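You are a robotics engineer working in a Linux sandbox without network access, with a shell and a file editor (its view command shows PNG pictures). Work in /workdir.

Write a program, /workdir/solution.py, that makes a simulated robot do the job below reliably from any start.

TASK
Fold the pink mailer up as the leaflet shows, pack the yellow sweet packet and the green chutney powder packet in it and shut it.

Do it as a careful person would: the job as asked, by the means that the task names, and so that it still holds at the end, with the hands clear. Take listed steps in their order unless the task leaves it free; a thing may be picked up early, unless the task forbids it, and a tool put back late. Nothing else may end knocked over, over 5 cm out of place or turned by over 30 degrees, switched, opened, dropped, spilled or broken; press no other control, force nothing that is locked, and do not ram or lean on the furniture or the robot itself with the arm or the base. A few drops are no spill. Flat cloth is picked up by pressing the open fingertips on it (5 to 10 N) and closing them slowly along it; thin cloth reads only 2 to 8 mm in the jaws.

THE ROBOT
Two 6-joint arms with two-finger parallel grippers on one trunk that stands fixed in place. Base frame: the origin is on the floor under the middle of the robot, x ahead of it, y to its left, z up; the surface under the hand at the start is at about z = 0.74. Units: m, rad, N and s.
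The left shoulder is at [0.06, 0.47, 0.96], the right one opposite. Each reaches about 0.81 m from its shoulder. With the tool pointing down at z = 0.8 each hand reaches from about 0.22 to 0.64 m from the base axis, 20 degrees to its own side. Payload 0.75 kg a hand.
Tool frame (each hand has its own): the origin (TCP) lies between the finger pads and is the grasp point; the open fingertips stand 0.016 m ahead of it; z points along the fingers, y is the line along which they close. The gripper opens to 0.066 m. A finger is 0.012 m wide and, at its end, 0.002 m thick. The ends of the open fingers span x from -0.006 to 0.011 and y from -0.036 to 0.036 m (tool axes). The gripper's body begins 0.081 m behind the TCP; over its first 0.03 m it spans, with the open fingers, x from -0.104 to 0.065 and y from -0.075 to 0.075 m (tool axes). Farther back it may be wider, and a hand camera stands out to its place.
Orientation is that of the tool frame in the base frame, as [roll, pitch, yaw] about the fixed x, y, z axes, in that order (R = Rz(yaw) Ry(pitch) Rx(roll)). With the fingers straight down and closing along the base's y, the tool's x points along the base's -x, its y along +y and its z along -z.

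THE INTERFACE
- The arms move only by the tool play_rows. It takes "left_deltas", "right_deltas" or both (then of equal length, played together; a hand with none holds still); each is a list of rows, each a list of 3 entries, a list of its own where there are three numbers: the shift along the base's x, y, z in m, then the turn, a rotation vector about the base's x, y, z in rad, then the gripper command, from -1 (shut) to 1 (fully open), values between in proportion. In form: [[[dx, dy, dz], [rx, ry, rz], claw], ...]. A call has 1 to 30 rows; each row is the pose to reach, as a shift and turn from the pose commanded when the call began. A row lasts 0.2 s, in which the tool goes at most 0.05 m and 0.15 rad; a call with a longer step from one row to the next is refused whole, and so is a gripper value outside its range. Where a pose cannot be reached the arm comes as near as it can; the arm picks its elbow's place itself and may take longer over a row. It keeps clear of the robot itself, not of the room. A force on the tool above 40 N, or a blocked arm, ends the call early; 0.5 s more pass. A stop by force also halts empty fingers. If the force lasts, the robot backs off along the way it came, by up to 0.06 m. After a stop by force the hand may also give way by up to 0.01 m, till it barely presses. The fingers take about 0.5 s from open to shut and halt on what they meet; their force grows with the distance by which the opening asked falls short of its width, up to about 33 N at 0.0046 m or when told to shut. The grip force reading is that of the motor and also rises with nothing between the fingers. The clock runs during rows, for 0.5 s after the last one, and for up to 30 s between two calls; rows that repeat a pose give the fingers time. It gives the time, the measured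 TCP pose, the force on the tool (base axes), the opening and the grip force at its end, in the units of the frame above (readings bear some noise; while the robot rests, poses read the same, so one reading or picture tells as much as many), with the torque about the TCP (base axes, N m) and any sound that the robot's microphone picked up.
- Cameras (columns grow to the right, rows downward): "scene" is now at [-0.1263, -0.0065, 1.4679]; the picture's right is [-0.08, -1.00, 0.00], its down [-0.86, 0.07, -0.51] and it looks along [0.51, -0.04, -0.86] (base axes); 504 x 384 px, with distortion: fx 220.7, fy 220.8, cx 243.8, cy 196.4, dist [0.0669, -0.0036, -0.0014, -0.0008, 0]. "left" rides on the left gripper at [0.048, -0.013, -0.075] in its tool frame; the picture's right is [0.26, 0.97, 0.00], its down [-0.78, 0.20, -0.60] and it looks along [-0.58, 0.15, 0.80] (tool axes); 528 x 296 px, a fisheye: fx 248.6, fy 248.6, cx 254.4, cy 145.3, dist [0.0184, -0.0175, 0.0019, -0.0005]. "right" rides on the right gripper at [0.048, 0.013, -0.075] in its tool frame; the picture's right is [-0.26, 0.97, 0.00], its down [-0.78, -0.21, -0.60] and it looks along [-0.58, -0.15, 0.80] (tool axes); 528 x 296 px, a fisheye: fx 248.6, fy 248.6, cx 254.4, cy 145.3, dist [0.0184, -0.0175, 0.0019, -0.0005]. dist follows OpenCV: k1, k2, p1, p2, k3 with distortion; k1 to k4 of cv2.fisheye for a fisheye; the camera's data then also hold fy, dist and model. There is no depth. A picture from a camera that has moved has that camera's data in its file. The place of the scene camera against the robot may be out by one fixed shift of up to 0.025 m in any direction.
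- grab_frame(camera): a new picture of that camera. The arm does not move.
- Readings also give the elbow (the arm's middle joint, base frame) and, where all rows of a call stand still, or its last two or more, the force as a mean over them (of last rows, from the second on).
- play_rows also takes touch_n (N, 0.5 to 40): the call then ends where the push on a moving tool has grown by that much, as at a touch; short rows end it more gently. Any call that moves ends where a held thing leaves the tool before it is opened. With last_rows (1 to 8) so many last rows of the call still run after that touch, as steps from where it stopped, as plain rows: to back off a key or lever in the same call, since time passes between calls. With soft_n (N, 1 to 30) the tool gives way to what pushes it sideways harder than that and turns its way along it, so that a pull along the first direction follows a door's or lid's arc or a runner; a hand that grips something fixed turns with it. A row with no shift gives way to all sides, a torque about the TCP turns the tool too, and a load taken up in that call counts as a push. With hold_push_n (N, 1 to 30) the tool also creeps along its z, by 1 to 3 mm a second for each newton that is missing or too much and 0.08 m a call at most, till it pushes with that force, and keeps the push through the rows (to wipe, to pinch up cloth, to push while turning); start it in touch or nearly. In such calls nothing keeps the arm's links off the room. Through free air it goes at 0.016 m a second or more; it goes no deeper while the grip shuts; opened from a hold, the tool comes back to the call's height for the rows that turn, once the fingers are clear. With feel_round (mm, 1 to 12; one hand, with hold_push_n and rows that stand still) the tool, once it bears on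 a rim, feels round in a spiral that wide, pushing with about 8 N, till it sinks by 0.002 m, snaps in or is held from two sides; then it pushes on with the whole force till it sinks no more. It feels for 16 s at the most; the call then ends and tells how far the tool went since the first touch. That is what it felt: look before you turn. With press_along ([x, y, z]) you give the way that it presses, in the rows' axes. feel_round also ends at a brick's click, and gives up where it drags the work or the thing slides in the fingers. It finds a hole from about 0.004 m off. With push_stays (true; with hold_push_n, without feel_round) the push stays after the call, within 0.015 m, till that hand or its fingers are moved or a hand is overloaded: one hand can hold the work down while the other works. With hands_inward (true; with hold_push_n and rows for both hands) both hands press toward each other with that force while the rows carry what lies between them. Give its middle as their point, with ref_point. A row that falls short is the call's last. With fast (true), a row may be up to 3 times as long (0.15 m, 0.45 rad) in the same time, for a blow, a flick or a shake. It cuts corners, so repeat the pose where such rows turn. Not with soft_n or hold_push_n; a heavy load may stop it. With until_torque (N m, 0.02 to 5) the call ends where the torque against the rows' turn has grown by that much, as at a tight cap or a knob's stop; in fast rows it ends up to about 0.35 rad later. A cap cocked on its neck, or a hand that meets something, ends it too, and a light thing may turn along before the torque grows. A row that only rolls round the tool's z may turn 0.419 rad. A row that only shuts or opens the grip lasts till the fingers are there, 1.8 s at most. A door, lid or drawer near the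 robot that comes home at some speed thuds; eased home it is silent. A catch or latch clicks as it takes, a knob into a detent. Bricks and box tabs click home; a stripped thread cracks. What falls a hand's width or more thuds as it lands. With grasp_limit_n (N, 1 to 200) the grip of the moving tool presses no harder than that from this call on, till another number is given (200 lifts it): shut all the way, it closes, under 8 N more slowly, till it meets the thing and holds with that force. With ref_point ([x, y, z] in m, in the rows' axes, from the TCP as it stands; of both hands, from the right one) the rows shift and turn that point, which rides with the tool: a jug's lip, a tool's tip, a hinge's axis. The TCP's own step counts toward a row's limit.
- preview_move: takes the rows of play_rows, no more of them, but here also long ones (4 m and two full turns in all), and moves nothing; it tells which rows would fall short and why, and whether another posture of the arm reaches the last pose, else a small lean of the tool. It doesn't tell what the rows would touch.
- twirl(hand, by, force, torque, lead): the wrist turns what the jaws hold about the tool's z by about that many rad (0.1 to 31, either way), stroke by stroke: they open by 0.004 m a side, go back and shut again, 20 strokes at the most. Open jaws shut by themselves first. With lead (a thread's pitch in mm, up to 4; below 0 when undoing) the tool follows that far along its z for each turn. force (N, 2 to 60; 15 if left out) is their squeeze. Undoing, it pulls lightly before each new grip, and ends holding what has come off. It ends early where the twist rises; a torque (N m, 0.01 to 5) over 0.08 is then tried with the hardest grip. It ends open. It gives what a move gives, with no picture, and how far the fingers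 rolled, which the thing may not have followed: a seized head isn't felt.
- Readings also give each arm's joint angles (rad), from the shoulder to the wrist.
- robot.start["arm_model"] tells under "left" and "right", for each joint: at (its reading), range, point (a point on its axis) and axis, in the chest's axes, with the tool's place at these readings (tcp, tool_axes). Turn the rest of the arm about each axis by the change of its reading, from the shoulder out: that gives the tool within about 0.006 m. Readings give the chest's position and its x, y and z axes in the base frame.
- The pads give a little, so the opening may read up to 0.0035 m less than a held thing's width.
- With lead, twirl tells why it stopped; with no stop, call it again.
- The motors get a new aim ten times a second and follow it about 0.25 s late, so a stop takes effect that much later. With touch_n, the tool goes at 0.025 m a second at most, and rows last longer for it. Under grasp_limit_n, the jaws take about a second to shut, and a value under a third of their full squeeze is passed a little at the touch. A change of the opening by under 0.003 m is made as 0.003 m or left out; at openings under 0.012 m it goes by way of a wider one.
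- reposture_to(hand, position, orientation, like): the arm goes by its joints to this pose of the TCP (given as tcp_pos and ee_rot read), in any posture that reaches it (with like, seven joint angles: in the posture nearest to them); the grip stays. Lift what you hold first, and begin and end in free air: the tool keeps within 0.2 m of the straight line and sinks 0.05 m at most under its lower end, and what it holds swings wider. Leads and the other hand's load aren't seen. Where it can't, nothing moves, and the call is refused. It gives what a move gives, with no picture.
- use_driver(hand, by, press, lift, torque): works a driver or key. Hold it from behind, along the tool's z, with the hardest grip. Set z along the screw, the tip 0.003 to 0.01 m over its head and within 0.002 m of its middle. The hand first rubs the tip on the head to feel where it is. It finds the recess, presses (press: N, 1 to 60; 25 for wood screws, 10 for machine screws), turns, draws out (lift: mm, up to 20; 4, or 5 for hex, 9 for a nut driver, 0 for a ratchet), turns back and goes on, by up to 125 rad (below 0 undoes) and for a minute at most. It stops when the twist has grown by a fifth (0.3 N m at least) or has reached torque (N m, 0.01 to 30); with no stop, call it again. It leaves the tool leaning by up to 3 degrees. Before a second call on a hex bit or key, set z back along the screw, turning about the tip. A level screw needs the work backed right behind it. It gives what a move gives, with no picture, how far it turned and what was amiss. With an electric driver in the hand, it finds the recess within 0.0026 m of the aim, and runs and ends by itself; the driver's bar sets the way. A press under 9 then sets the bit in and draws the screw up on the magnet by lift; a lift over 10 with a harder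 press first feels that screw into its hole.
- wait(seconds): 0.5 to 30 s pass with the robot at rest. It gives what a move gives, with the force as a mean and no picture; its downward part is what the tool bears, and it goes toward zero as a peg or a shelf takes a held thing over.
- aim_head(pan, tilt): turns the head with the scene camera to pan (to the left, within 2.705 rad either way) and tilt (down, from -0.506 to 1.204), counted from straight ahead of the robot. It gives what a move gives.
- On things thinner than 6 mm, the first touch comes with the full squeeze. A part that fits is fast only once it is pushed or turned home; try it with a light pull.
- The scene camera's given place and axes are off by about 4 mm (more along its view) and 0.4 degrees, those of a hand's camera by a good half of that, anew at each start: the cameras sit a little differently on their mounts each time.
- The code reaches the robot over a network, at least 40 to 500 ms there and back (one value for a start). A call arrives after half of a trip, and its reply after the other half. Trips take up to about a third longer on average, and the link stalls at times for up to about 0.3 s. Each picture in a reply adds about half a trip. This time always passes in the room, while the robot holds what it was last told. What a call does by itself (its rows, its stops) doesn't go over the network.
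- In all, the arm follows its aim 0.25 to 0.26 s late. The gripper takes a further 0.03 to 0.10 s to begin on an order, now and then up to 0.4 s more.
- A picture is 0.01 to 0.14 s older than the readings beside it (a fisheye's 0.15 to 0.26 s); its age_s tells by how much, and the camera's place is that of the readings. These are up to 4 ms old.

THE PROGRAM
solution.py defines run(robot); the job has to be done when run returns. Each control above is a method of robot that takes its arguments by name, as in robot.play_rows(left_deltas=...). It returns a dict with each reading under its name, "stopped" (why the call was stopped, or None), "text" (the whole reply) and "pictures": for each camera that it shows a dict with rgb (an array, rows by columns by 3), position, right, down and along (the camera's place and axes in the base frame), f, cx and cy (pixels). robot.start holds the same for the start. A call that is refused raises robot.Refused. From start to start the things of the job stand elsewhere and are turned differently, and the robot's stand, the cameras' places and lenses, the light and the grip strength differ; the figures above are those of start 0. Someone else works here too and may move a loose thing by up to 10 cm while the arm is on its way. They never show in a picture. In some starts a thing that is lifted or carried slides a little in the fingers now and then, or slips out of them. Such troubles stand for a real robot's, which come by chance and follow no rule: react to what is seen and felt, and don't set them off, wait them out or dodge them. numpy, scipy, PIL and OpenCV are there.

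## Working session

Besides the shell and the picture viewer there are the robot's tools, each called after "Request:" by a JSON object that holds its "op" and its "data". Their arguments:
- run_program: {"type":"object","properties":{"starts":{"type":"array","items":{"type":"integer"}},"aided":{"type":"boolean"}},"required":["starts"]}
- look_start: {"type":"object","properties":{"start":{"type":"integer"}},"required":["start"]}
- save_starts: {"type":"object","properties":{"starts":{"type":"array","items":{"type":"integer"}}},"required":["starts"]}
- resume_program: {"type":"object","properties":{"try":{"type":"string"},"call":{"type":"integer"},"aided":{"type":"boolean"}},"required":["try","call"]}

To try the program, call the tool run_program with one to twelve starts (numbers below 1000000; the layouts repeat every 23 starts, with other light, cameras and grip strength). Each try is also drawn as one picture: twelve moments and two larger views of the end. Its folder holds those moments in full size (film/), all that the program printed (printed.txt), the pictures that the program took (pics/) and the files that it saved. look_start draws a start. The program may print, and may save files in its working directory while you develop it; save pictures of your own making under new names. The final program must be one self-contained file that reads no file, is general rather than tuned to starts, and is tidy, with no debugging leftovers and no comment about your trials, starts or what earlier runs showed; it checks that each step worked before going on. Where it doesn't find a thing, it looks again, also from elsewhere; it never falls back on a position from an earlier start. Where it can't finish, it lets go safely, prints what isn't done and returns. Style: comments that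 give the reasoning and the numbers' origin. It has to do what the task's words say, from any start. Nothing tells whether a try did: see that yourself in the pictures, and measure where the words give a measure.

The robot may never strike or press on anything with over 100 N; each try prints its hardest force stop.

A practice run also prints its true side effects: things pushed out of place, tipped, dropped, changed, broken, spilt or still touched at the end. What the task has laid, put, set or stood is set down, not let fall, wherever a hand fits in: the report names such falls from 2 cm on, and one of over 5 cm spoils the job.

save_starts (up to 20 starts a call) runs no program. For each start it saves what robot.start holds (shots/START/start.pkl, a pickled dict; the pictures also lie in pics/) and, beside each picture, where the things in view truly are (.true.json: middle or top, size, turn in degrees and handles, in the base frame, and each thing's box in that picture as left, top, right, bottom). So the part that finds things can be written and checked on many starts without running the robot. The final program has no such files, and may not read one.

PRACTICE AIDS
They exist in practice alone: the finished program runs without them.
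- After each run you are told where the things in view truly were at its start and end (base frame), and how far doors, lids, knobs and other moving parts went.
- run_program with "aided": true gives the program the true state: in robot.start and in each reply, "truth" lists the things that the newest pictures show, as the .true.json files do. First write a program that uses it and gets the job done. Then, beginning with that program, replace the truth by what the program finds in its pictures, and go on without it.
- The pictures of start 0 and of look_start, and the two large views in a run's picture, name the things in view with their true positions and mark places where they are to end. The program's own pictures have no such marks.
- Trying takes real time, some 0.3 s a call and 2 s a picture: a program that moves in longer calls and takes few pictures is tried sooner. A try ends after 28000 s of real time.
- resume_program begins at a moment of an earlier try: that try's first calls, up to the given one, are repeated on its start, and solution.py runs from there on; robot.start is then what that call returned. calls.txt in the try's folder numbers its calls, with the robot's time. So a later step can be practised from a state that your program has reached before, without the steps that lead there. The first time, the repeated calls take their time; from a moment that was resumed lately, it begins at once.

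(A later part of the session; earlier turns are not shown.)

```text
truly, at the start (base frame, m): pink mailer middle [0.284, 0.007, 0.741], turned -108.0 degrees; yellow sweet packet middle [0.485, 0.227, 0.751], turned 29.0 degrees; pink mailer inside top [0.288, 0.006, 0.743], turned -108.0 degrees; green chutney powder packet middle [0.461, -0.256, 0.749], turned -53.0 degrees; pink mailer left inner wall middle [0.344, 0.189, 0.741], turned to 0.0 degrees (shut 90.0, open 0.0); pink mailer left wall top middle [0.333, 0.157, 0.741], turned to 0.0 degrees (shut 90.0, open 0.0); pink mailer right lid wing middle [0.418, -0.145, 0.741], turned to 0.0 degrees (shut 90.0, open 0.0); pink mailer right back ear middle [0.331, -0.126, 0.741], turned to 0.0 degrees (shut 90.0, open 0.0); pink mailer left outer wall middle [0.322, 0.124, 0.741], turned to -0.0 degrees (shut 90.0, open 0.0); pink mailer left back ear middle [0.401, 0.087, 0.741], turned to 0.0 degrees (shut 90.0, open 0.0); pink mailer left front ear middle [0.237, 0.141, 0.741], turned to -0.0 degrees (shut 90.0, open 0.0); pink mailer right wall top middle [0.235, -0.142, 0.741], turned to 0.0 degrees (shut 90.0, open 0.0); pink mailer right outer wall middle [0.246, -0.109, 0.741], turned to -0.0 degrees (shut 90.0, open 0.0); pink mailer right inner wall middle [0.224, -0.175, 0.741], turned to 0.0 degrees (shut 90.0, open 0.0); pink mailer lid middle [0.45, -0.047, 0.741], turned to -0.0 degrees (shut 90.0, open 0.0); pink mailer back wall middle [0.368, -0.02, 0.741], turned to -0.0 degrees (shut 90.0, open 0.0)
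truly, at the end (base frame, m): pink mailer middle [0.411, -0.009, 0.741], turned -42.0 degrees; yellow sweet packet middle [0.383, 0.008, 0.754], turned 49.0 degrees; pink mailer inside top [0.414, -0.006, 0.743], turned -42.0 degrees; green chutney powder packet middle [0.437, -0.026, 0.752], turned 50.0 degrees; pink mailer left lid wing middle [0.354, 0.067, 0.849], turned to 56.6 degrees (shut 90.0, open 0.0); pink mailer left wall top middle [0.345, 0.05, 0.804], turned to 93.9 degrees (shut 90.0, open 0.0); pink mailer left outer wall middle [0.343, 0.052, 0.773], turned to 89.6 degrees (shut 90.0, open 0.0); pink mailer left inner wall middle [0.348, 0.047, 0.773], turned to 85.5 degrees (shut 90.0, open 0.0); pink mailer tuck flap middle [0.404, -0.017, 0.901], turned to 79.2 degrees (shut 90.0, open 0.0); pink mailer lid middle [0.435, 0.019, 0.856], turned to 22.6 degrees (shut 90.0, open 0.0); pink mailer front wall middle [0.373, -0.051, 0.773], turned to 89.7 degrees (shut 90.0, open 0.0); pink mailer back wall middle [0.449, 0.034, 0.773], turned to 89.2 degrees (shut 90.0, open 0.0); pink mailer right lid wing middle [0.494, -0.056, 0.849], turned to 53.8 degrees (shut 90.0, open 0.0); pink mailer right wall top middle [0.477, -0.067, 0.804], turned to 93.7 degrees (shut 90.0, open 0.0); pink mailer right inner wall middle [0.474, -0.064, 0.773], turned to 85.6 degrees (shut 90.0, open 0.0); pink mailer right front ear middle [0.456, -0.09, 0.772], turned to 89.5 degrees (shut 90.0, open 0.0)
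truly, parts that move: pink mailer left inner wall turns from 90 (shut) to 0 (open) degrees: 0 at the start, 0 to 109.2 on the way, 85.5 at the end; pink mailer left wall top turns from 90 (shut) to 0 (open) degrees: 0 at the start, 0 to 99.5 on the way, 93.9 at the end; pink mailer right lid wing turns from 90 (shut) to 0 (open) degrees: 0 at the start, -5.1 to 96.7 on the way, 53.8 at the end; pink mailer right back ear turns from 90 (shut) to 0 (open) degrees: 0 at the start, -54.8 to 143.2 on the way, 89.5 at the end; pink mailer left outer wall turns from 90 (shut) to 0 (open) degrees: -0 at the start, -0.1 to 90.6 on the way, 89.6 at the end; pink mailer left back ear turns from 90 (shut) to 0 (open) degrees: 0 at the start, -52.4 to 145.4 on the way, 89.5 at the end; pink mailer left front ear turns from 90 (shut) to 0 (open) degrees: -0 at the start, -59.4 to 152.1 on the way, 89.5 at the end; pink mailer right wall top turns from 90 (shut) to 0 (open) degrees: 0 at the start, 0 to 99.1 on the way, 93.7 at the end
Trying to make room: the yellow packet has moved.
Trying to bend the flap: the flap has not stayed bent.
Trying to bend the flap: the flap has not stayed bent.
Trying to shut the lid: the lid stands ajar.
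Trying to shut the lid: stopped in row 4 (right hand): the force on the tool passed its limit at 46 N (the readings are from after the stop); the commanded pose is now the measured one.
Trying to shut the lid: stopped in row 5 (right hand): the force on the tool passed its limit at 43 N (the readings are from after the stop); the commanded pose is now the measured one.
Trying to shut the lid: a pose is out of reach.
Trying to shut the lid: a pose is out of reach.
Trying to shut the lid: a pose is out of reach.
FAILED 16 shut the lid gave up
```

```bash
cd /workdir && wc -l src/*.py && cat src/a_geo.py src/b_arm.py
```

```text
  110 src/a_geo.py
  261 src/b_arm.py
   71 src/c_net.py
  203 src/d_see.py
   79 src/e_eyes.py
  183 src/f_job.py
  127 src/g_setup.py
  217 src/h_packets.py
  326 src/i_body.py
   99 src/j_lid.py
   61 src/k_run.py
  133 src/z_dev.py
    1 src/zz.py
 1871 total
"""Fold a flat roll-end mailer with two hands, pack two packets in it and shut it.

Lengths are in mm, forces in N, joint angles in rad and all other angles in degrees.
The world frame is the robot's base frame, raised to the table top. The mailer's frame has its
origin under the middle of the bottom panel: u toward the lid, v to the left, w up.
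A side `s` is +1 for left and -1 for right, for the hands and for the card alike.
"""
import re
from collections import namedtuple
from functools import cached_property
from itertools import product

import cv2
import numpy as np
from scipy.ndimage import map_coordinates
from scipy.optimize import least_squares
from scipy.spatial import Delaunay, cKDTree
from scipy.spatial.transform import Rotation

SIDES = (1, -1)
HAND = {1: "left", -1: "right"}
U, V, UP = np.eye(3)
ZERO = np.zeros(3)
TABLE_HEIGHT = 740


class Setback(Exception):
    """A step went wrong, but may be tried again."""


def require(condition, trouble):
    if not condition:
        raise Setback(trouble)


# ------------------------------------------------------------------------------------ geometry

class Pose:
    """A rigid transform. Calling it maps points; `@` chains two."""

    def __init__(self, R=np.eye(3), p=ZERO):
        self.R, self.p = R, np.asarray(p, float)

    def __call__(self, points):
        return np.asarray(points, float) @ self.R.T + self.p

    def __matmul__(self, other):
        return Pose(self.R @ other.R, self(other.p))

    def inverse(self):
        return Pose(self.R.T, -self.p @ self.R)


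def cos(degrees):
    return np.cos(np.radians(degrees))


def sin(degrees):
    return np.sin(np.radians(degrees))


def angle_of(x, y):
    return np.degrees(np.arctan2(y, x))


def norm(vector):
    return np.linalg.norm(vector, axis=-1)


def from_rotvec(vector):
    return cv2.Rodrigues(np.array(vector, float))[0]


def to_rotvec(R):
    return Rotation.from_matrix(R).as_rotvec()


def turn(axis, degrees):
    return from_rotvec(np.radians(degrees) * axis)


def nudge(six):
    """The pose for three shifts and a rotation vector."""
    return Pose(from_rotvec(six[3:]), six[:3])


def on_table(place):
    """The frame of a thing that lies on the table at (x, y, yaw)."""
    return Pose(turn(UP, place[2]), [place[0], place[1], 0])


def from_base(position):
    return 1000 * np.array(position) - TABLE_HEIGHT * UP


def grid(xs, ys, z):
    return np.stack(np.meshgrid(xs, ys, float(z), indexing="ij"), axis=-1)[:, :, 0]


def rectangle(u0, u1, v0, v1):
    return [(u0, v0), (u1, v0), (u1, v1), (u0, v1)]


def rim(corners, step):
    """Points at most `step` apart round a polygon, in the plane w = 0."""
    corners = np.column_stack([corners, np.zeros(len(corners))])
    sides = zip(corners, np.roll(corners, -1, axis=0))
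    return np.vstack([np.linspace(a, b, int(norm(b - a) / step) + 1, endpoint=False) for a, b in sides])


# ------------------------------------------------------------------------------------ the arms

# Links, from the robot's arm model: upper arm (along, across), forearm, wrist to TCP.
UPPER, UPPER_OFFSET, FOREARM, WRIST = 300, 59.5, 300, 199.7
SHOULDER_LIMIT = 1.215  # rad; it, not the length of the arm, limits the reach on the table
FINGERTIP = 16  # ahead of the TCP
OPEN = 66

# The joints are soft and sticky. These figures were fitted to ordered and read joint angles;
# with them a free hand comes to rest within about 1 mm of its aim.
STIFFNESS = 1000 * np.array([43, 265, 227, 78, 37, 10.4])  # N mm per rad
STICTION = np.array([4.9, 1.9, 6.5, 2, 1.8, 4.1]) / 1e3  # rad that a joint stays behind
SHOULDER_STICTION = 22.5e-6  # more of it, per mm of lever of the hand's weight
SAG = np.array([0, 53.6, 34, 95, 41, 0]) / 1e6  # rad per mm of lever of the hand's weight
SHOULDER_SAG = 0.0054  # rad, under the arm's own weight

Goal = namedtuple("Goal", "pose gap force rows")


def shoulder(s):
    return from_base([0.06, 0.47 * s, 0.96])


def forward(s, q):
    """The TCP's pose for six joint angles, with each joint's axis and a point on it."""
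    waist = from_rotvec(-s * q[0] * UP)
    elbow = shoulder(s) + waist @ from_rotvec(q[1] * V) @ [UPPER_OFFSET, 0, UPPER]
    forearm = waist @ from_rotvec((q[1] + q[2]) * V) @ from_rotvec(-s * q[3] * UP)
    wrist = elbow + FOREARM * forearm[:, 2]
    R = forearm @ from_rotvec(q[4] * V) @ from_rotvec(-s * q[5] * UP)
    axes = [-s * UP, waist[:, 1], waist[:, 1], -s * forearm[:, 2], forearm[:, 1], -s * R[:, 2]]
    pivots = [shoulder(s), shoulder(s), elbow, wrist, wrist, wrist]
    return Pose(R, wrist + WRIST * R[:, 2]), np.array(axes), np.array(pivots)


def inverse(s, pose):
    """The joint angles for a pose of the TCP, elbow up and wrist bent the usual way."""
    wrist = pose([0, 0, -WRIST]) - shoulder(s)
    upper, kink = np.hypot(UPPER, UPPER_OFFSET), np.arctan2(UPPER_OFFSET, UPPER)
    bend = np.arccos(np.clip((wrist @ wrist - upper**2 - FOREARM**2) / (2 * upper * FOREARM), -1, 1))
    heading = np.arctan2(wrist[1], wrist[0])
    pitch = (np.arctan2(norm(wrist[:2]), wrist[2])
             - np.arctan2(FOREARM * np.sin(bend), upper + FOREARM * np.cos(bend)))
    R = (from_rotvec(heading * UP) @ from_rotvec((pitch + bend) * V)).T @ pose.R
    return np.array([-s * heading, pitch - kink, bend + kink, -s * np.arctan2(R[1, 2], R[0, 2]),
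                     np.arccos(np.clip(R[2, 2], -1, 1)), -s * np.arctan2(R[2, 1], -R[2, 0])])


def lean(s, tilt, back=0, roll=0):
    """A tool that points down, its wrist leaning to its own side by `tilt` and toward the lid by `back`.

    `roll` turns the gripper's bulky side: 0 toward the lid, 90 to the other hand, 180 to the robot.
    """
    return turn(V, back) @ turn(U, -s * tilt) @ turn(UP, -s * roll) @ np.diag([-1.0, 1, -1])


def swung(s, swing, tilt, roll):
    """A tool tilted to its own side and then swung round the upright, wrist toward the lid."""
    return turn(UP, -s * swing) @ lean(s, tilt, 0, roll)


def tip(point, R, gap=0, finger=0, force=ZERO, rows=1):
    """A goal that puts a fingertip (+1 or -1 along the tool's y, 0 for midway) at a point.

    `force` is what the tip is expected to exert there; `rows` the least number of rows to get there.
    """
    return Goal(Pose(R, point - R @ [0, finger * gap / 2, FINGERTIP]), gap, np.asarray(force, float), rows)


class Arm:
    """One arm: its calibration and the state of its soft joints."""

    # Spread of the unknowns: six joint zeros, then shift and turn of the arm's foot and of its camera.
    SPREAD = np.r_[[0.06] * 6, 12, 12, 4, 0.015, 0.015, 1e-4, [2.5] * 3, [0.004] * 3]

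    def __init__(self, s):
        self.s = s
        self.errors = np.zeros(len(self.SPREAD))
        self.read = self.aim = self.ordered = None  # joints as read, joints as wanted, last pose sent
        self.gap = self.width = OPEN  # the opening as ordered and as read
        self.force = ZERO
        self.heading = np.zeros(6)  # which way each joint moved last
        self.trim = np.zeros(6)

    def foot(self, errors):
        return Pose(p=shoulder(self.s)) @ nudge(errors[6:12]) @ Pose(p=-shoulder(self.s))

    def pose(self, q, errors=None):
        """Where the TCP truly is when the joints read q."""
        errors = self.errors if errors is None else errors
        return self.foot(errors) @ forward(self.s, q + errors[:6])[0]

    def camera(self, q, reported, errors):
        """Where the hand's camera truly is when it is reported at a pose."""
        return self.pose(q, errors) @ nudge(errors[12:]) @ forward(self.s, q)[0].inverse() @ reported

    def joints(self, pose):
        return inverse(self.s, self.foot(self.errors).inverse() @ pose) - self.errors[:6]

    def room(self, pose):
        """How far (rad) a pose is from the nearest joint limit, the stretched elbow or the straight wrist."""
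        q = self.joints(pose)
        return min(1.2 - q[1], q[2] - 0.6, 2.95 - abs(q[3]), q[4] - 0.25, 2.15 - q[4], 3.0 - abs(q[5]))

    def reaches(self, pose):
        q = self.joints(pose)
        return q[1] < SHOULDER_LIMIT + 0.02 and norm(self.pose(q).p - pose.p) < 5

    def order(self):
        """The pose to send so that the arm rests at its aim while it exerts its force."""
        tool, axes, pivots = forward(self.s, self.aim)
        weight_lever = np.cross(axes, tool([0, 0, -80]) - pivots)[:, 2]
        torque = np.cross(axes, tool([0, 0, FINGERTIP]) - pivots) @ self.force
        q = self.aim + SAG * weight_lever + STICTION * self.heading + torque / STIFFNESS + self.trim
        q[1] += SHOULDER_SAG + SHOULDER_STICTION * abs(weight_lever[1]) * self.heading[1]
        q[1] = min(q[1], SHOULDER_LIMIT)
        return forward(self.s, q)[0]


class Hands:
    """Moves both hands through goals that are given in `frame`."""

    def __init__(self, robot):
        self.robot = robot
        self.arms = {s: Arm(s) for s in SIDES}
        self.frame = Pose()
        self.clicks = 0
        self.note(robot.start)
        self.relax()

    def note(self, reply):
        """Take over the readings of a reply."""
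        self.clicks += sum(line.count("click") for line in reply["text"].splitlines() if line.startswith("heard"))
        for s, arm in self.arms.items():
            # Joint angles come rounded to 1 mrad, the TCP to 0.1 mm: the latter sharpens the former.
            q = np.delete(reply[HAND[s] + "_joint angles"], 2)
            tool, axes, pivots = forward(s, q)
            system = np.vstack([np.cross(axes, tool.p - pivots).T / 0.1, np.eye(6) / 0.0005])
            miss = np.r_[(from_base(reply[HAND[s] + "_tcp_pos"]) - tool.p) / 0.1, np.zeros(6)]
            arm.read = q + np.linalg.lstsq(system, miss, rcond=None)[0]
            arm.width = 1000 * reply[HAND[s] + "_grip_width"]
        return reply

    def anchor(self):
        """Give both hands their last orders as absolute poses: rows are relative, and a stop loses their origin."""
        for _ in range(4):
            replies = [self.note(self.robot.reposture_to(
                hand=HAND[s], position=((arm.ordered.p + TABLE_HEIGHT * UP) / 1000).tolist(),
                orientation=Rotation.from_matrix(arm.ordered.R).as_euler("xyz").tolist()))
                for s, arm in self.arms.items()]
            if not any(reply["stopped"] for reply in replies):
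                return
        raise Setback("an arm keeps being stopped")

    def relax(self):
        """Let both hands rest where they are."""
        for arm in self.arms.values():
            arm.aim, arm.force, arm.heading, arm.trim = arm.read, ZERO, np.zeros(6), np.zeros(6)
            arm.ordered = arm.order()
        self.anchor()

    def fingertip(self, s, finger=0):
        arm = self.arms[s]
        return (self.frame.inverse() @ arm.pose(arm.read))([0, finger * arm.width / 2, FINGERTIP])

    def here(self, s, shift=ZERO, force=ZERO, gap=None):
        """A goal at, or shifted from, the hand's present aim."""
        arm = self.arms[s]
        pose = Pose(p=shift) @ self.frame.inverse() @ arm.pose(arm.aim)
        return Goal(pose, arm.gap if gap is None else gap, force, 1)

    def move(self, paths, step=25, rest=1, by_joints=False, **options):
        """Play lists of goals, one list a hand, in step with each other; `step` is the way per row."""
        rows = {s: [] for s in paths}
        for k in range(max(map(len, paths.values()))):
            goals = {s: path[min(k, len(path) - 1)] for s, path in paths.items()}
            ways = {s: self.way(self.arms[s], self.frame @ goal.pose, by_joints) for s, goal in goals.items()}
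            count = max(self.rows_needed(self.arms[s], ways[s], goals[s], step) for s in goals)
            for s, goal in goals.items():
                arm = self.arms[s]
                for done in range(count):
                    q, share = ways[s]((done + 1) / count), 1 / (count - done)
                    arm.heading = np.clip(arm.heading + np.clip((q - arm.aim) / 0.001, -1, 1), -1, 1)
                    if arm.force.any() and not goal.force.any():
                        arm.trim = arm.trim * (1 - share)  # a trim found under load ends with the load
                    arm.aim = q
                    arm.force = arm.force + share * (self.frame.R @ goal.force - arm.force)
                    arm.gap += share * (goal.gap - arm.gap)
                    rows[s].append((arm.order(), arm.gap))
        self.play({s: own + own[-1:] * rest for s, own in rows.items()}, **options)

    def fly(self, paths):
        """Move fast through free air, by joints, so that the wrist never has to flip."""
        self.move(paths, step=40, rest=0, by_joints=True)

    @staticmethod
    def way(arm, end, by_joints):
        """Joint angles as a function of the share of the way that is done."""
        require(arm.reaches(end), "a pose is out of reach")
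        q, start = arm.aim, arm.pose(arm.aim)
        if by_joints:
            return lambda share: q + share * (arm.joints(end) - q)
        swing = to_rotvec(end.R @ start.R.T)
        return lambda share: arm.joints(
            Pose(from_rotvec(share * swing) @ start.R, start.p + share * (end.p - start.p)))

    def rows_needed(self, arm, way, goal, step):
        """Enough rows to keep under the robot's 0.15 rad a row, and to change the force by 4 N at most."""
        joints = [way(share) for share in np.linspace(0, 1, 5)]
        poses = [arm.pose(q) for q in joints]
        needs = [goal.rows, norm(self.frame.R @ goal.force - arm.force) / 4,
                 4 * abs(np.diff(joints, axis=0)).max() / 0.15]
        for a, b in zip(poses, poses[1:]):
            needs += [4 * norm(b.p - a.p) / step, 4 * norm(to_rotvec(b.R @ a.R.T)) / (0.125 if step > 25 else 0.1)]
        return int(np.ceil(max(needs) - 1e-3))

    def play(self, rows, **options):
        """Send rows of (pose, gap), 30 a call."""
        while any(rows.values()):
            deltas, origins = {}, {s: self.arms[s].ordered for s in rows}
            for s, own in rows.items():
                deltas[HAND[s] + "_deltas"] = [
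                    [((pose.p - origins[s].p) / 1000).tolist(), to_rotvec(pose.R @ origins[s].R.T).tolist(),
                     float(np.clip(2 * gap / OPEN - 1, -1, 1))] for pose, gap in own[:30]]
                self.arms[s].ordered = own[:30][-1][0]
            reply = self.note(self.robot.play_rows(**deltas, **options))
            slid = re.search(r"stopped in row (\d+).*left the tool", reply["text"])
            short = re.search(r"out of reach.*?row (\d+).*?short by ([\d.]+) m", reply["text"])
            done = 30
            if slid or (short and float(short[2]) < 0.015):
                # Card that slides between the fingers also counts as having left the tool, and a near miss
                # of a soft order only costs some force. So the move goes on with the next row.
                done = int((slid or short)[1])
                for s, own in rows.items():
                    reached = own[:done if slid else done - 1]
                    self.arms[s].ordered = reached[-1][0] if reached else origins[s]
                self.anchor()
            elif reply["stopped"] or "out of reach" in reply["text"]:
                raise Setback(reply["stopped"] or "a pose is out of reach")
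            rows = {s: own[done:] for s, own in rows.items()}

    def settle(self, *sides):
        """Trim the orders till the hands are within 1 mm of their aims."""
        for _ in range(4):
            rows = {}
            for s in sides:
                arm = self.arms[s]
                if norm(arm.pose(arm.read).p - arm.pose(arm.aim).p) > 1:
                    miss = np.where(abs(arm.aim - arm.read) > 0.001, arm.aim - arm.read, 0)
                    # A joint that has to turn back is also helped by the change of its heading.
                    arm.trim = np.clip(arm.trim + np.where(miss * arm.heading > 0, miss, miss / 2), -0.02, 0.02)
                    arm.heading = np.where(miss != 0, np.sign(miss), arm.heading / 2)
                    rows[s] = [(arm.order(), arm.gap)] * 2
            if not rows:
                return
            self.play(rows)

    def wait(self, seconds):
        self.note(self.robot.wait(seconds=seconds))
```

```bash
cd /workdir && cat src/f_job.py src/k_run.py src/z_dev.py src/zz.py
```

```text
# ------------------------------------------------------------------------------------ shared moves

# The mailer is folded with its middle this far ahead: nearer, the hands would meet the robot's
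# platform at the front wall; farther, they would not get behind the back wall.
WORK_X = 390
HOLD = 20  # N: the holding fingertip's push; with less the blank spins round it


def polar(outward, radius, angle):
    """A vector that is raised from a level direction by an angle."""
    return radius * (cos(angle) * outward + sin(angle) * UP)


def touch(face, u, v, R, push=0, off=0):
    """A goal for the shut fingertips (12 by 4 mm) against the outside of a folded panel, or `off` it."""
    inward = face.R[:, 2]
    return tip(face([u, v, -off - abs(inward @ R) @ [6, 2, 0]]), R, force=push * inward)


def lookout(s):
    """Where a hand waits between steps: clear of the card in any state, its camera on the mailer."""
    return tip([-10, s * 215, 150], lean(s, 35, 5, 90), OPEN)


class Job(Hands):
    """The hands, together with what is known of the table, the mailer and the packets."""

    def __init__(self, robot):
        super().__init__(robot)
        self.place = None  # of the mailer
        self.angles = {}  # of the creases that have left the table
        self.packets, self.seen_at, self.parking = {}, {}, {}  # by the hand that looks after each packet
        self.work_y = self.leaflet_x = None
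        self.latched = set()  # the sides whose tabs have clicked

    def set_place(self, place):
        self.place, self.frame = np.array(place, float), on_table(place)

    def refine(self, views):
        """Fit the mailer's place and creases to some views."""
        names = list(self.angles)

        def model(x):
            return card_faces(x[:3], dict(zip(names, x[3:])))

        guess = np.r_[self.place, list(self.angles.values())]
        x, _ = fit(views, model, guess, [15, 15, 5] + [8] * len(names), (25, 18, 12, 8, 5, 3, 3))
        self.set_place(x[:3])
        self.angles = dict(zip(names, x[3:]))

    def recheck_creases(self, views):
        """Try each crease at all angles, in case it is not even near the one expected."""
        def cost(change):
            faces = card_faces(self.place, self.angles | change)
            return sum(view.misfit(faces)[0] for view in views)

        for _ in range(4):
            # The smallest panel, an ear, accounts for 350 px or more; noise for 50 at most.
            enough = cost({}) - 150
            changes = [{name: angle} for name in CREASES for angle in range(-30 if "ear" in name else 0, 91, 15)]
            best = min(changes, key=cost) if enough > 0 else {}
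            if cost(best) > enough:
                return
            self.angles.update(best)
            self.refine(views)

    def look(self, *sides):
        """Measure the mailer with the head's camera and those of some hands; both only look when they are idle."""
        views, idle = [self.eyes.view(s) for s in (*sides, 0)], len(sides) == 2
        head, expected_place, expected_angles = views[-1], self.place, self.angles

        def explain(place):
            self.place, self.angles = place, expected_angles
            self.refine(views)
            if idle:
                self.recheck_creases(views)
            faces = card_faces(self.place, self.angles)
            return sum(np.subtract(*view.misfit(faces)) for view in views)

        cost, place = explain(expected_place), self.place
        if head.share_on_wood(card_faces(place, self.angles)) > 0.05:
            # Either a panel is not as expected, or somebody has moved the whole mailer.
            moved = explain(head.search_card(expected_angles)) < cost and norm(self.place - place) > 8
            if not (moved and idle):
                explain(expected_place)  # a busy hand may hide too much to trust the search
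                require(not moved, "the mailer has been moved")
        return views

    def inspect(self, expected):
        """Take both hands to their lookouts and measure the mailer, given the angles that a step should leave."""
        self.angles.update(expected)
        self.fly({s: [lookout(s)] for s in SIDES})
        self.wait(0.5)  # the fisheyes' pictures lag
        for view, (s, packet) in product(self.look(*SIDES), self.packets.items()):
            place, shown = view.find_packet(packet)
            if shown > 0.85 and norm((place - self.seen_at[s])[:2]) > 30:  # more than these distant views err
                self.seen_at[s] = place

    def angle(self, name, s=0):
        return self.angles.get(sided(s, name) if s else name, 0)

    def step_aside(self):
        """Take the arms out of the head's view of the table."""
        goals = {s: tip([300, s * 400, 250], lean(s, 0, 0, 60), OPEN) for s in SIDES}
        self.fly({s: [goal._replace(pose=self.frame.inverse() @ goal.pose)] for s, goal in goals.items()})

    def locate(self, packet, first_view):
        """A packet's place, from the first view that shows most of it, or else from the best one."""
        def views():
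            yield first_view
            self.step_aside()
            self.wait(0.5)
            yield from (self.eyes.view(s) for s in (0, *SIDES))
            self.fly({s: [lookout(s)] for s in SIDES})
            self.wait(0.5)
            yield from (self.eyes.view(s) for s in (0, *SIDES))

        best = None, 0
        for view in views():
            best = max(best, view.find_packet(packet), key=lambda sighting: sighting[1])
            if best[1] > 0.7:
                break
        require(best[1], f"the {packet.colour} packet is nowhere to be seen")
        return best[0]

    def find_again(self):
        """After a setback anything may lie elsewhere."""
        self.step_aside()
        view = self.eyes.view()
        if view.share_on_wood(card_faces(self.place, {})[:1]) > 0.1:  # the bottom alone: the creases are in doubt
            self.set_place(view.search_card(self.angles))
        for s, packet in self.packets.items():
            self.seen_at[s] = self.locate(packet, view)
        self.inspect({})

    def withdraw(self):
        """Let go and take both hands back to their lookouts, wherever a step has left them."""
        for s, arm in self.arms.items():
            if norm(self.here(s).pose.p - lookout(s).pose.p) > 30:
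                gap = min(OPEN, arm.width + 8)
                back = -70 * self.here(s).pose.R[:, 2]
                up = max(0, 130 - (self.fingertip(s) + back)[2]) * UP
                self.move({s: [self.here(s, shift, gap=gap)._replace(rows=3) for shift in (ZERO, back, back + up)]},
                          step=15, grasp_limit_n=200)
                self.fly({s: [lookout(s)]})

    def hold(self, s, u, v, R, push=HOLD):
        """Pin the card to the table with the shut fingertips, and see how far that has shifted it."""
        self.move({s: [tip([u, v, 14], R)]}, rest=0)
        self.move({s: [tip([u, v, 2], R), tip([u, v, 2], R, force=-push * UP)]}, step=5)
        self.look()

    def lift_off(self, s, height):
        """The path on which a hand stops pushing and rises."""
        return [self.here(s), self.here(s, height * UP)]

    def scoop(self, s, u, crease, length, top, push):
        """Bend up a flat panel that points to side s, so that a finger fits under it afterwards.

        A fingertip is too blunt to get under flat card. It pushes on the cut edge, toward the crease,
        and lifts it by friction. The other hand holds the blank and pushes the opposite way.
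        """
        R, outward, hinge = lean(s, 15), s * V, np.array([u, s * crease, 0])
        edge = hinge + length * outward
        self.move({s: [tip(edge + 5 * outward + 14 * UP, R, OPEN, s)]}, rest=0)
        for depth in (3, 6):
            self.move({s: [tip(edge + 5 * outward - depth * UP, R, OPEN, s)]}, step=4)
            landed = self.fingertip(s, s) - edge
            if landed[2] > 1 - depth:
                break
        # The arm sticks while its tip is on the table, so the jaw's own motor brings the tip to the edge.
        gap = min(OPEN, OPEN - 2 * (landed @ outward + 1.5) / cos(15))
        self.move({s: [tip(edge - 1.5 * outward + (landed[2] - 1.5) * UP, R, gap, s, -push * outward, rows=4)],
                   -s: [self.here(-s, force=push * outward - HOLD * UP)]}, rest=2)
        angles = np.linspace(5, top, int(top / 7) + 1)
        self.move({s: [tip(hinge + polar(outward, length - 1.5, a), R, gap, s,
                           polar(outward, -push, a) + polar(outward, 2, a + 90), rows=2) for a in angles],
                   -s: [self.here(-s, force=push * cos(a) * outward - HOLD * UP) for a in angles]}, step=4, rest=4)
        self.move({s: [tip(hinge + polar(outward, length + 3, top - 8), R, gap, s, rows=3)],
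                   -s: [self.here(-s, force=-HOLD * UP)]})


# ------------------------------------------------------------------------------------ the job

TRIES = 5
STEPS = (
    ("find the things", survey),
    ("make room", clear_way),
    ("square the blank up", square_up),
    ("lift the lid", lift_lid, 1),
    ("move the blank into reach", move_up),
    ("fold the front wall", fold_front_wall, -1),
    ("fold the back wall", fold_back_wall, 1),
    ("fold the left ears", fold_ears, 1),
    ("fold the right ears", fold_ears, -1),
    ("raise the right side", raise_side, -1),
    ("raise the left side", raise_side, 1),
    ("crease the sides", crease_sides),
    ("roll the sides in", roll_sides),
    ("pack the left packet", pack, 1),
    ("pack the right packet", pack, -1),
    ("bend the flap", bend_flap),
    ("shut the lid", shut_lid),
)


def get_clear(job):
    """Let go of everything gently and take the hands out of the way."""
    job.relax()
    if job.place is not None:
        job.set_place(job.place)
        for s, arm in job.arms.items():
            if arm.gap < 1 and arm.width > 30 and s in job.packets:
                put_down(job, s)
        job.withdraw()


def attempt(job, name, step, arguments):
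    """Do a step; after a setback, get clear, look at everything anew and try again. Tells whether it is done."""
    for tries in range(TRIES + 1):
        try:
            if tries:
                get_clear(job)
            if tries == TRIES:
                break
            if tries and step is not survey:
                job.find_again()
            if step is not survey and not job.latched:
                clear_way(job)
            step(job, *arguments)
            return True
        except (Setback, job.robot.Refused) as trouble:
            print(f"Trying to {name}: {trouble}.")
    return False


def run(robot):
    job = Job(robot)
    for k, (name, step, *arguments) in enumerate(STEPS):
        if not attempt(job, name, step, arguments):
            print("Not done: " + ", ".join(left[0] for left in STEPS[k:]) + ".")
            return
    print("The mailer is folded, packed and shut.")
# ======== DEV HOOKS
import sys, pickle, time, traceback
LOGF=open('log.txt','w'); JOB=[None]; GAUGE=[None]; CK={}; WAS={}
ab=lambda n:''.join(w[0] for w in n.split())
def log(*a): print(*a,file=LOGF,flush=True)
def fm(x,n=0): return '('+','.join(f'{v:.{n}f}' for v in x).replace('-0,','0,').replace('-0)','0)')+')'
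def where():
    f=sys._getframe(2); out=[]
    while f and len(out)<2:
        if f.f_code.co_name not in('move','fly','run','wrapped','attempt','roll','steer') and not f.f_code.co_name.startswith('d_'): out.append(f'{f.f_code.co_name}:{f.f_lineno-f.f_code.co_firstlineno}')
        f=f.f_back
    return out[0]
class Spy:
    def __init__(s,robot,n=0): s.robot=robot; s.n=n; s.T={}; s.live={}; s.start=robot.start; s.Refused=robot.Refused; s.take(robot.start)
    def take(s,r):
        if r.get('truth'): s.live={t['name'].replace('pink mailer ','').replace('lid wing','wing').replace('tuck ',''):t for t in r['truth']}; s.T.update(s.live)
        if 'left_tcp_pos' in r: s.r=r
        odd=[l for l in r['text'].split('\n') if not l.startswith(('t:','left_','right_','chest','head','left joints','right joints','stops so'))]
        if odd and 'left_tcp_pos' in r and s.n: log('  >>',' | '.join(odd)[:300])
        return r
    def __getattr__(s,name):
        def call(**k): r=getattr(s.robot,name)(**k); s.n+=1; return s.take(r)
        return call
    def angles(s): return {k:t['now'] for k,t in s.T.items() if 'now' in t}
    def rawplace(s):
        m=s.T['pink mailer']; yaw=(m['yaw']+270)%360-180
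        ax=[angle_of(*t['axis'][:2]) for k,t in s.live.items() if 'axis' in t and ab(k) in('low','row','fw','bw')]
        if ax: yaw+=np.mean([(a-yaw+45)%90-45 for a in ax])
        return np.r_[np.array(m['centre'][:2])*1000,yaw]
    def mapped(s,p):
        P=(GAUGE[0] or Pose())@on_table(p); return np.r_[P.p[:2],angle_of(*P.R[:2,0])]
    def place(s): return s.mapped(s.rawplace())
    def packet(s,c):
        t=[t for k,t in s.T.items() if k.startswith(c)][0]; return s.mapped([*np.array(t['centre'][:2])*1000,t['yaw']]),t['centre'][2]*1000-740,t.get('tilt')
def truth_text(job):
    r=job.robot
    if not r.T: return ''
    now={ab(k):round(a) for k,a in r.angles().items()}|{'M':fm(r.place())}
    for c in('yellow','green'):
        try: p,z,tl=r.packet(c); now[c[0].upper()]=fm([*p,z,tl or 0])
        except IndexError: pass
    if r.T['pink mailer'].get('tilt'): now['tilt']=r.T['pink mailer']['tilt']
    o=' '.join(f'{k}={a}' for k,a in now.items() if a!=WAS.get(k,0)); WAS.update(now); return o
def state(job,sides):
    o=''
    for s in sides:
        a=job.arms[s]; e=job.frame.R.T@(a.pose(a.read)([0,0,16])-a.pose(a.aim)([0,0,16])); f=job.robot.r[HAND[s]+'_force']
        o+=f' {HAND[s][0].upper()}{fm(job.fingertip(s))} e{fm(e)} F{norm(np.array(f)):.0f} g{a.width:.0f}'
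    return o
def hook(cls,name):
    def deco(f):
        old=getattr(cls,name)
        def wrapped(self,*a,**k): return f(old,self,*a,**k)
        setattr(cls,name,wrapped)
    return deco
@hook(Hands,'play')
def d_play(old,job,rows,**k):
    try: return old(job,rows,**k)
    finally: log(f'{job.robot.n} {where()}{state(job,[s for s in SIDES if s in rows or job.arms[s].force.any()])}',truth_text(job))
@hook(Hands,'wait')
def d_wait(old,job,t):
    old(job,t); o=truth_text(job)
    if t>1 or o: log(f'{job.robot.n} wait {t}',o)
SHOT=[]
@hook(Eyes,'view')
def d_view(old,eyes,s=0):
    v=old(eyes,s); r=eyes.robot; job=JOB[0]
    SHOT.append(dict(n=r.n,s=s,at=where(),pic={**v.picture,'rgb':cv2.imencode('.png',v.picture['rgb'])[1]},pose=(v.pose.R,v.pose.p),place=job.place,angles=dict(job.angles),step=CK.get('step'),
        q={k:a.read for k,a in job.arms.items()},true=r.T and (r.place(),r.angles(),list(r.live)),raw=r.T and r.rawplace(),packets=r.T and {c:r.packet(c) for c in('yellow','green')}))
    with open('views.pkl','ab') as f: pickle.dump(SHOT.pop(),f)
    return v
@hook(Job,'look')
def d_look(old,job,*a,**k):
    t0=time.process_time(); views=old(job,*a,**k); r=job.robot; F=card_faces(job.place,job.angles); A=r.angles()
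    log(f'{r.n} LOOK {fm(job.place,1)}',*(['err'+fm(job.place-r.place(),1)] if r.T else []),' '.join(f'{ab(n)}{v:.0f}'+(f'/{A[n]:.0f}' if n in A and abs(A[n]-v)>3 else '') for n,v in job.angles.items()),
        'mis',*['%d/%d'%v.misfit(F) for v in views],f'{time.process_time()-t0:.1f}s',truth_text(job)); return views
@hook(Eyes,'calibrate')
def d_cal(old,eyes,place):
    t0=time.process_time(); p=old(eyes,place); r=eyes.robot; res=[]
    for seen in eyes.sightings:
        m=eyes.camera(seen.s,seen.joints,seen.reported,eyes.unknowns()[seen.s]); t=on_table(eyes.places[seen.place])@seen.from_blank; res.append(norm(seen.weights@np.r_[m.p-t.p,to_rotvec(m.R@t.R.T)]))
    if r.T: GAUGE[0]=on_table(p)@on_table(r.rawplace()).inverse()
    log('CAL',fm(p,1),r.T and 'gauge'+fm(p-r.rawplace(),1),'res',fm(res),'head',fm(eyes.head_error[:3]),*[fm(a.errors[:6]*1000)+fm(a.errors[6:9]) for a in eyes.arms.values()],f'{time.process_time()-t0:.1f}s'); return p
def freeze(x):
    if isinstance(x,Pose): return {'__pose':(x.R,x.p)}
    if isinstance(x,(Sighting,Packet)): return {'__nt':type(x).__name__,'v':[freeze(v) for v in x]}
    if isinstance(x,(Arm,Eyes,Job)): return {'__obj':type(x).__name__,'v':{k:freeze(v) for k,v in x.__dict__.items() if k!='robot' and not(k=='arms' and isinstance(x,Eyes))}}
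    if isinstance(x,dict): return {k:freeze(v) for k,v in x.items()}
    if isinstance(x,list): return [freeze(v) for v in x]
    return x
def thaw(x):
    if isinstance(x,dict):
        if '__pose' in x: return Pose(*x['__pose'])
        if '__nt' in x: return globals()[x['__nt']](*thaw(x['v']))
        if '__obj' in x: o=object.__new__(globals()[x['__obj']]); o.__dict__.update(thaw(x['v'])); return o
        return {k:thaw(v) for k,v in x.items()}
    if isinstance(x,list): return [thaw(v) for v in x]
    return x
def run(robot):
    if RESUME and robot.start['t']>10:
        import glob
        for d in RESUME:
            for f in glob.glob(f'/workdir/runs/{d}*/ck.pkl'):
                for k,c in pickle.load(open(f,'rb')).items():
                    if k!='step' and norm(np.array(c['pos'])-(robot.start['left_tcp_pos']+robot.start['right_tcp_pos']))<0.0004 and abs(c['t']-robot.start['t'])<20: first,found=k,c
        spy=Spy(robot,found['n']); spy.T={**found['T'],**spy.T}; job=thaw(found['job']); job.robot=job.eyes.robot=spy; job.eyes.arms=job.arms; GAUGE[0]=thaw(found['gauge']); job.note(robot.start)
    else: first=0; spy=Spy(robot); job=Job(spy)
    JOB[0]=job
    for k,(name,step,*a) in enumerate(STEPS):
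        if k<first: continue
        CK[k]=dict(n=spy.n,t=spy.r['t'],pos=spy.r['left_tcp_pos']+spy.r['right_tcp_pos'],job=freeze(job),gauge=freeze(GAUGE[0]),T=dict(spy.T)); CK['step']=k; pickle.dump(CK,open('ck.pkl','wb'))
        log(f"== {k} {name} @{spy.n} t={spy.r['t']:.0f}")
        if k>LAST: return print('paused at',k,spy.n)
        try: DO(job,name,step,a)
        except Setback as e: log('FAILED',e); return print('FAILED',k,name,e)
        except Exception: log(traceback.format_exc()); return print(traceback.format_exc()[-500:])
        A=spy.angles(); bad=[(n,A[n]) for n,lo in NEED.get(name,{}).items() if A and A[n]<lo]
        if bad: log('BAD',bad); return print('BAD',k,name,bad)
    log('DONE'); print('done',{ab(n):round(a) for n,a in spy.angles().items()})
NEED={'lift the lid':{'back wall':25},'fold the front wall':{'front wall':70},'fold the back wall':{'back wall':70},'fold the left ears':{'left front ear':65,'left back ear':65},'fold the right ears':{'right front ear':65,'right back ear':65},
 'raise the right side':{'right outer wall':30},'raise the left side':{'left outer wall':30},'roll the sides in':{'left inner wall':75,'right inner wall':75}}
def DO(job,name,step,a): require(attempt(job,name,step,a),'gave up')
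_seat=seat_in_jaws
def seat_in_jaws(job,s):
    o=_seat(job,s); log('SEAT',o); return o
_stowed=stowed
def stowed(job,s):
    o=_stowed(job,s); log('STOWED',o,fm(job.seen_at[s],1)); return o
import builtins
def print(*a,**k):
    builtins.print(*a,**k)
    if 'file' not in k: builtins.print('PRINT',*a,file=LOGF,flush=True)
RESUME=None; LAST=99
LAST=99; RESUME=['066']
```

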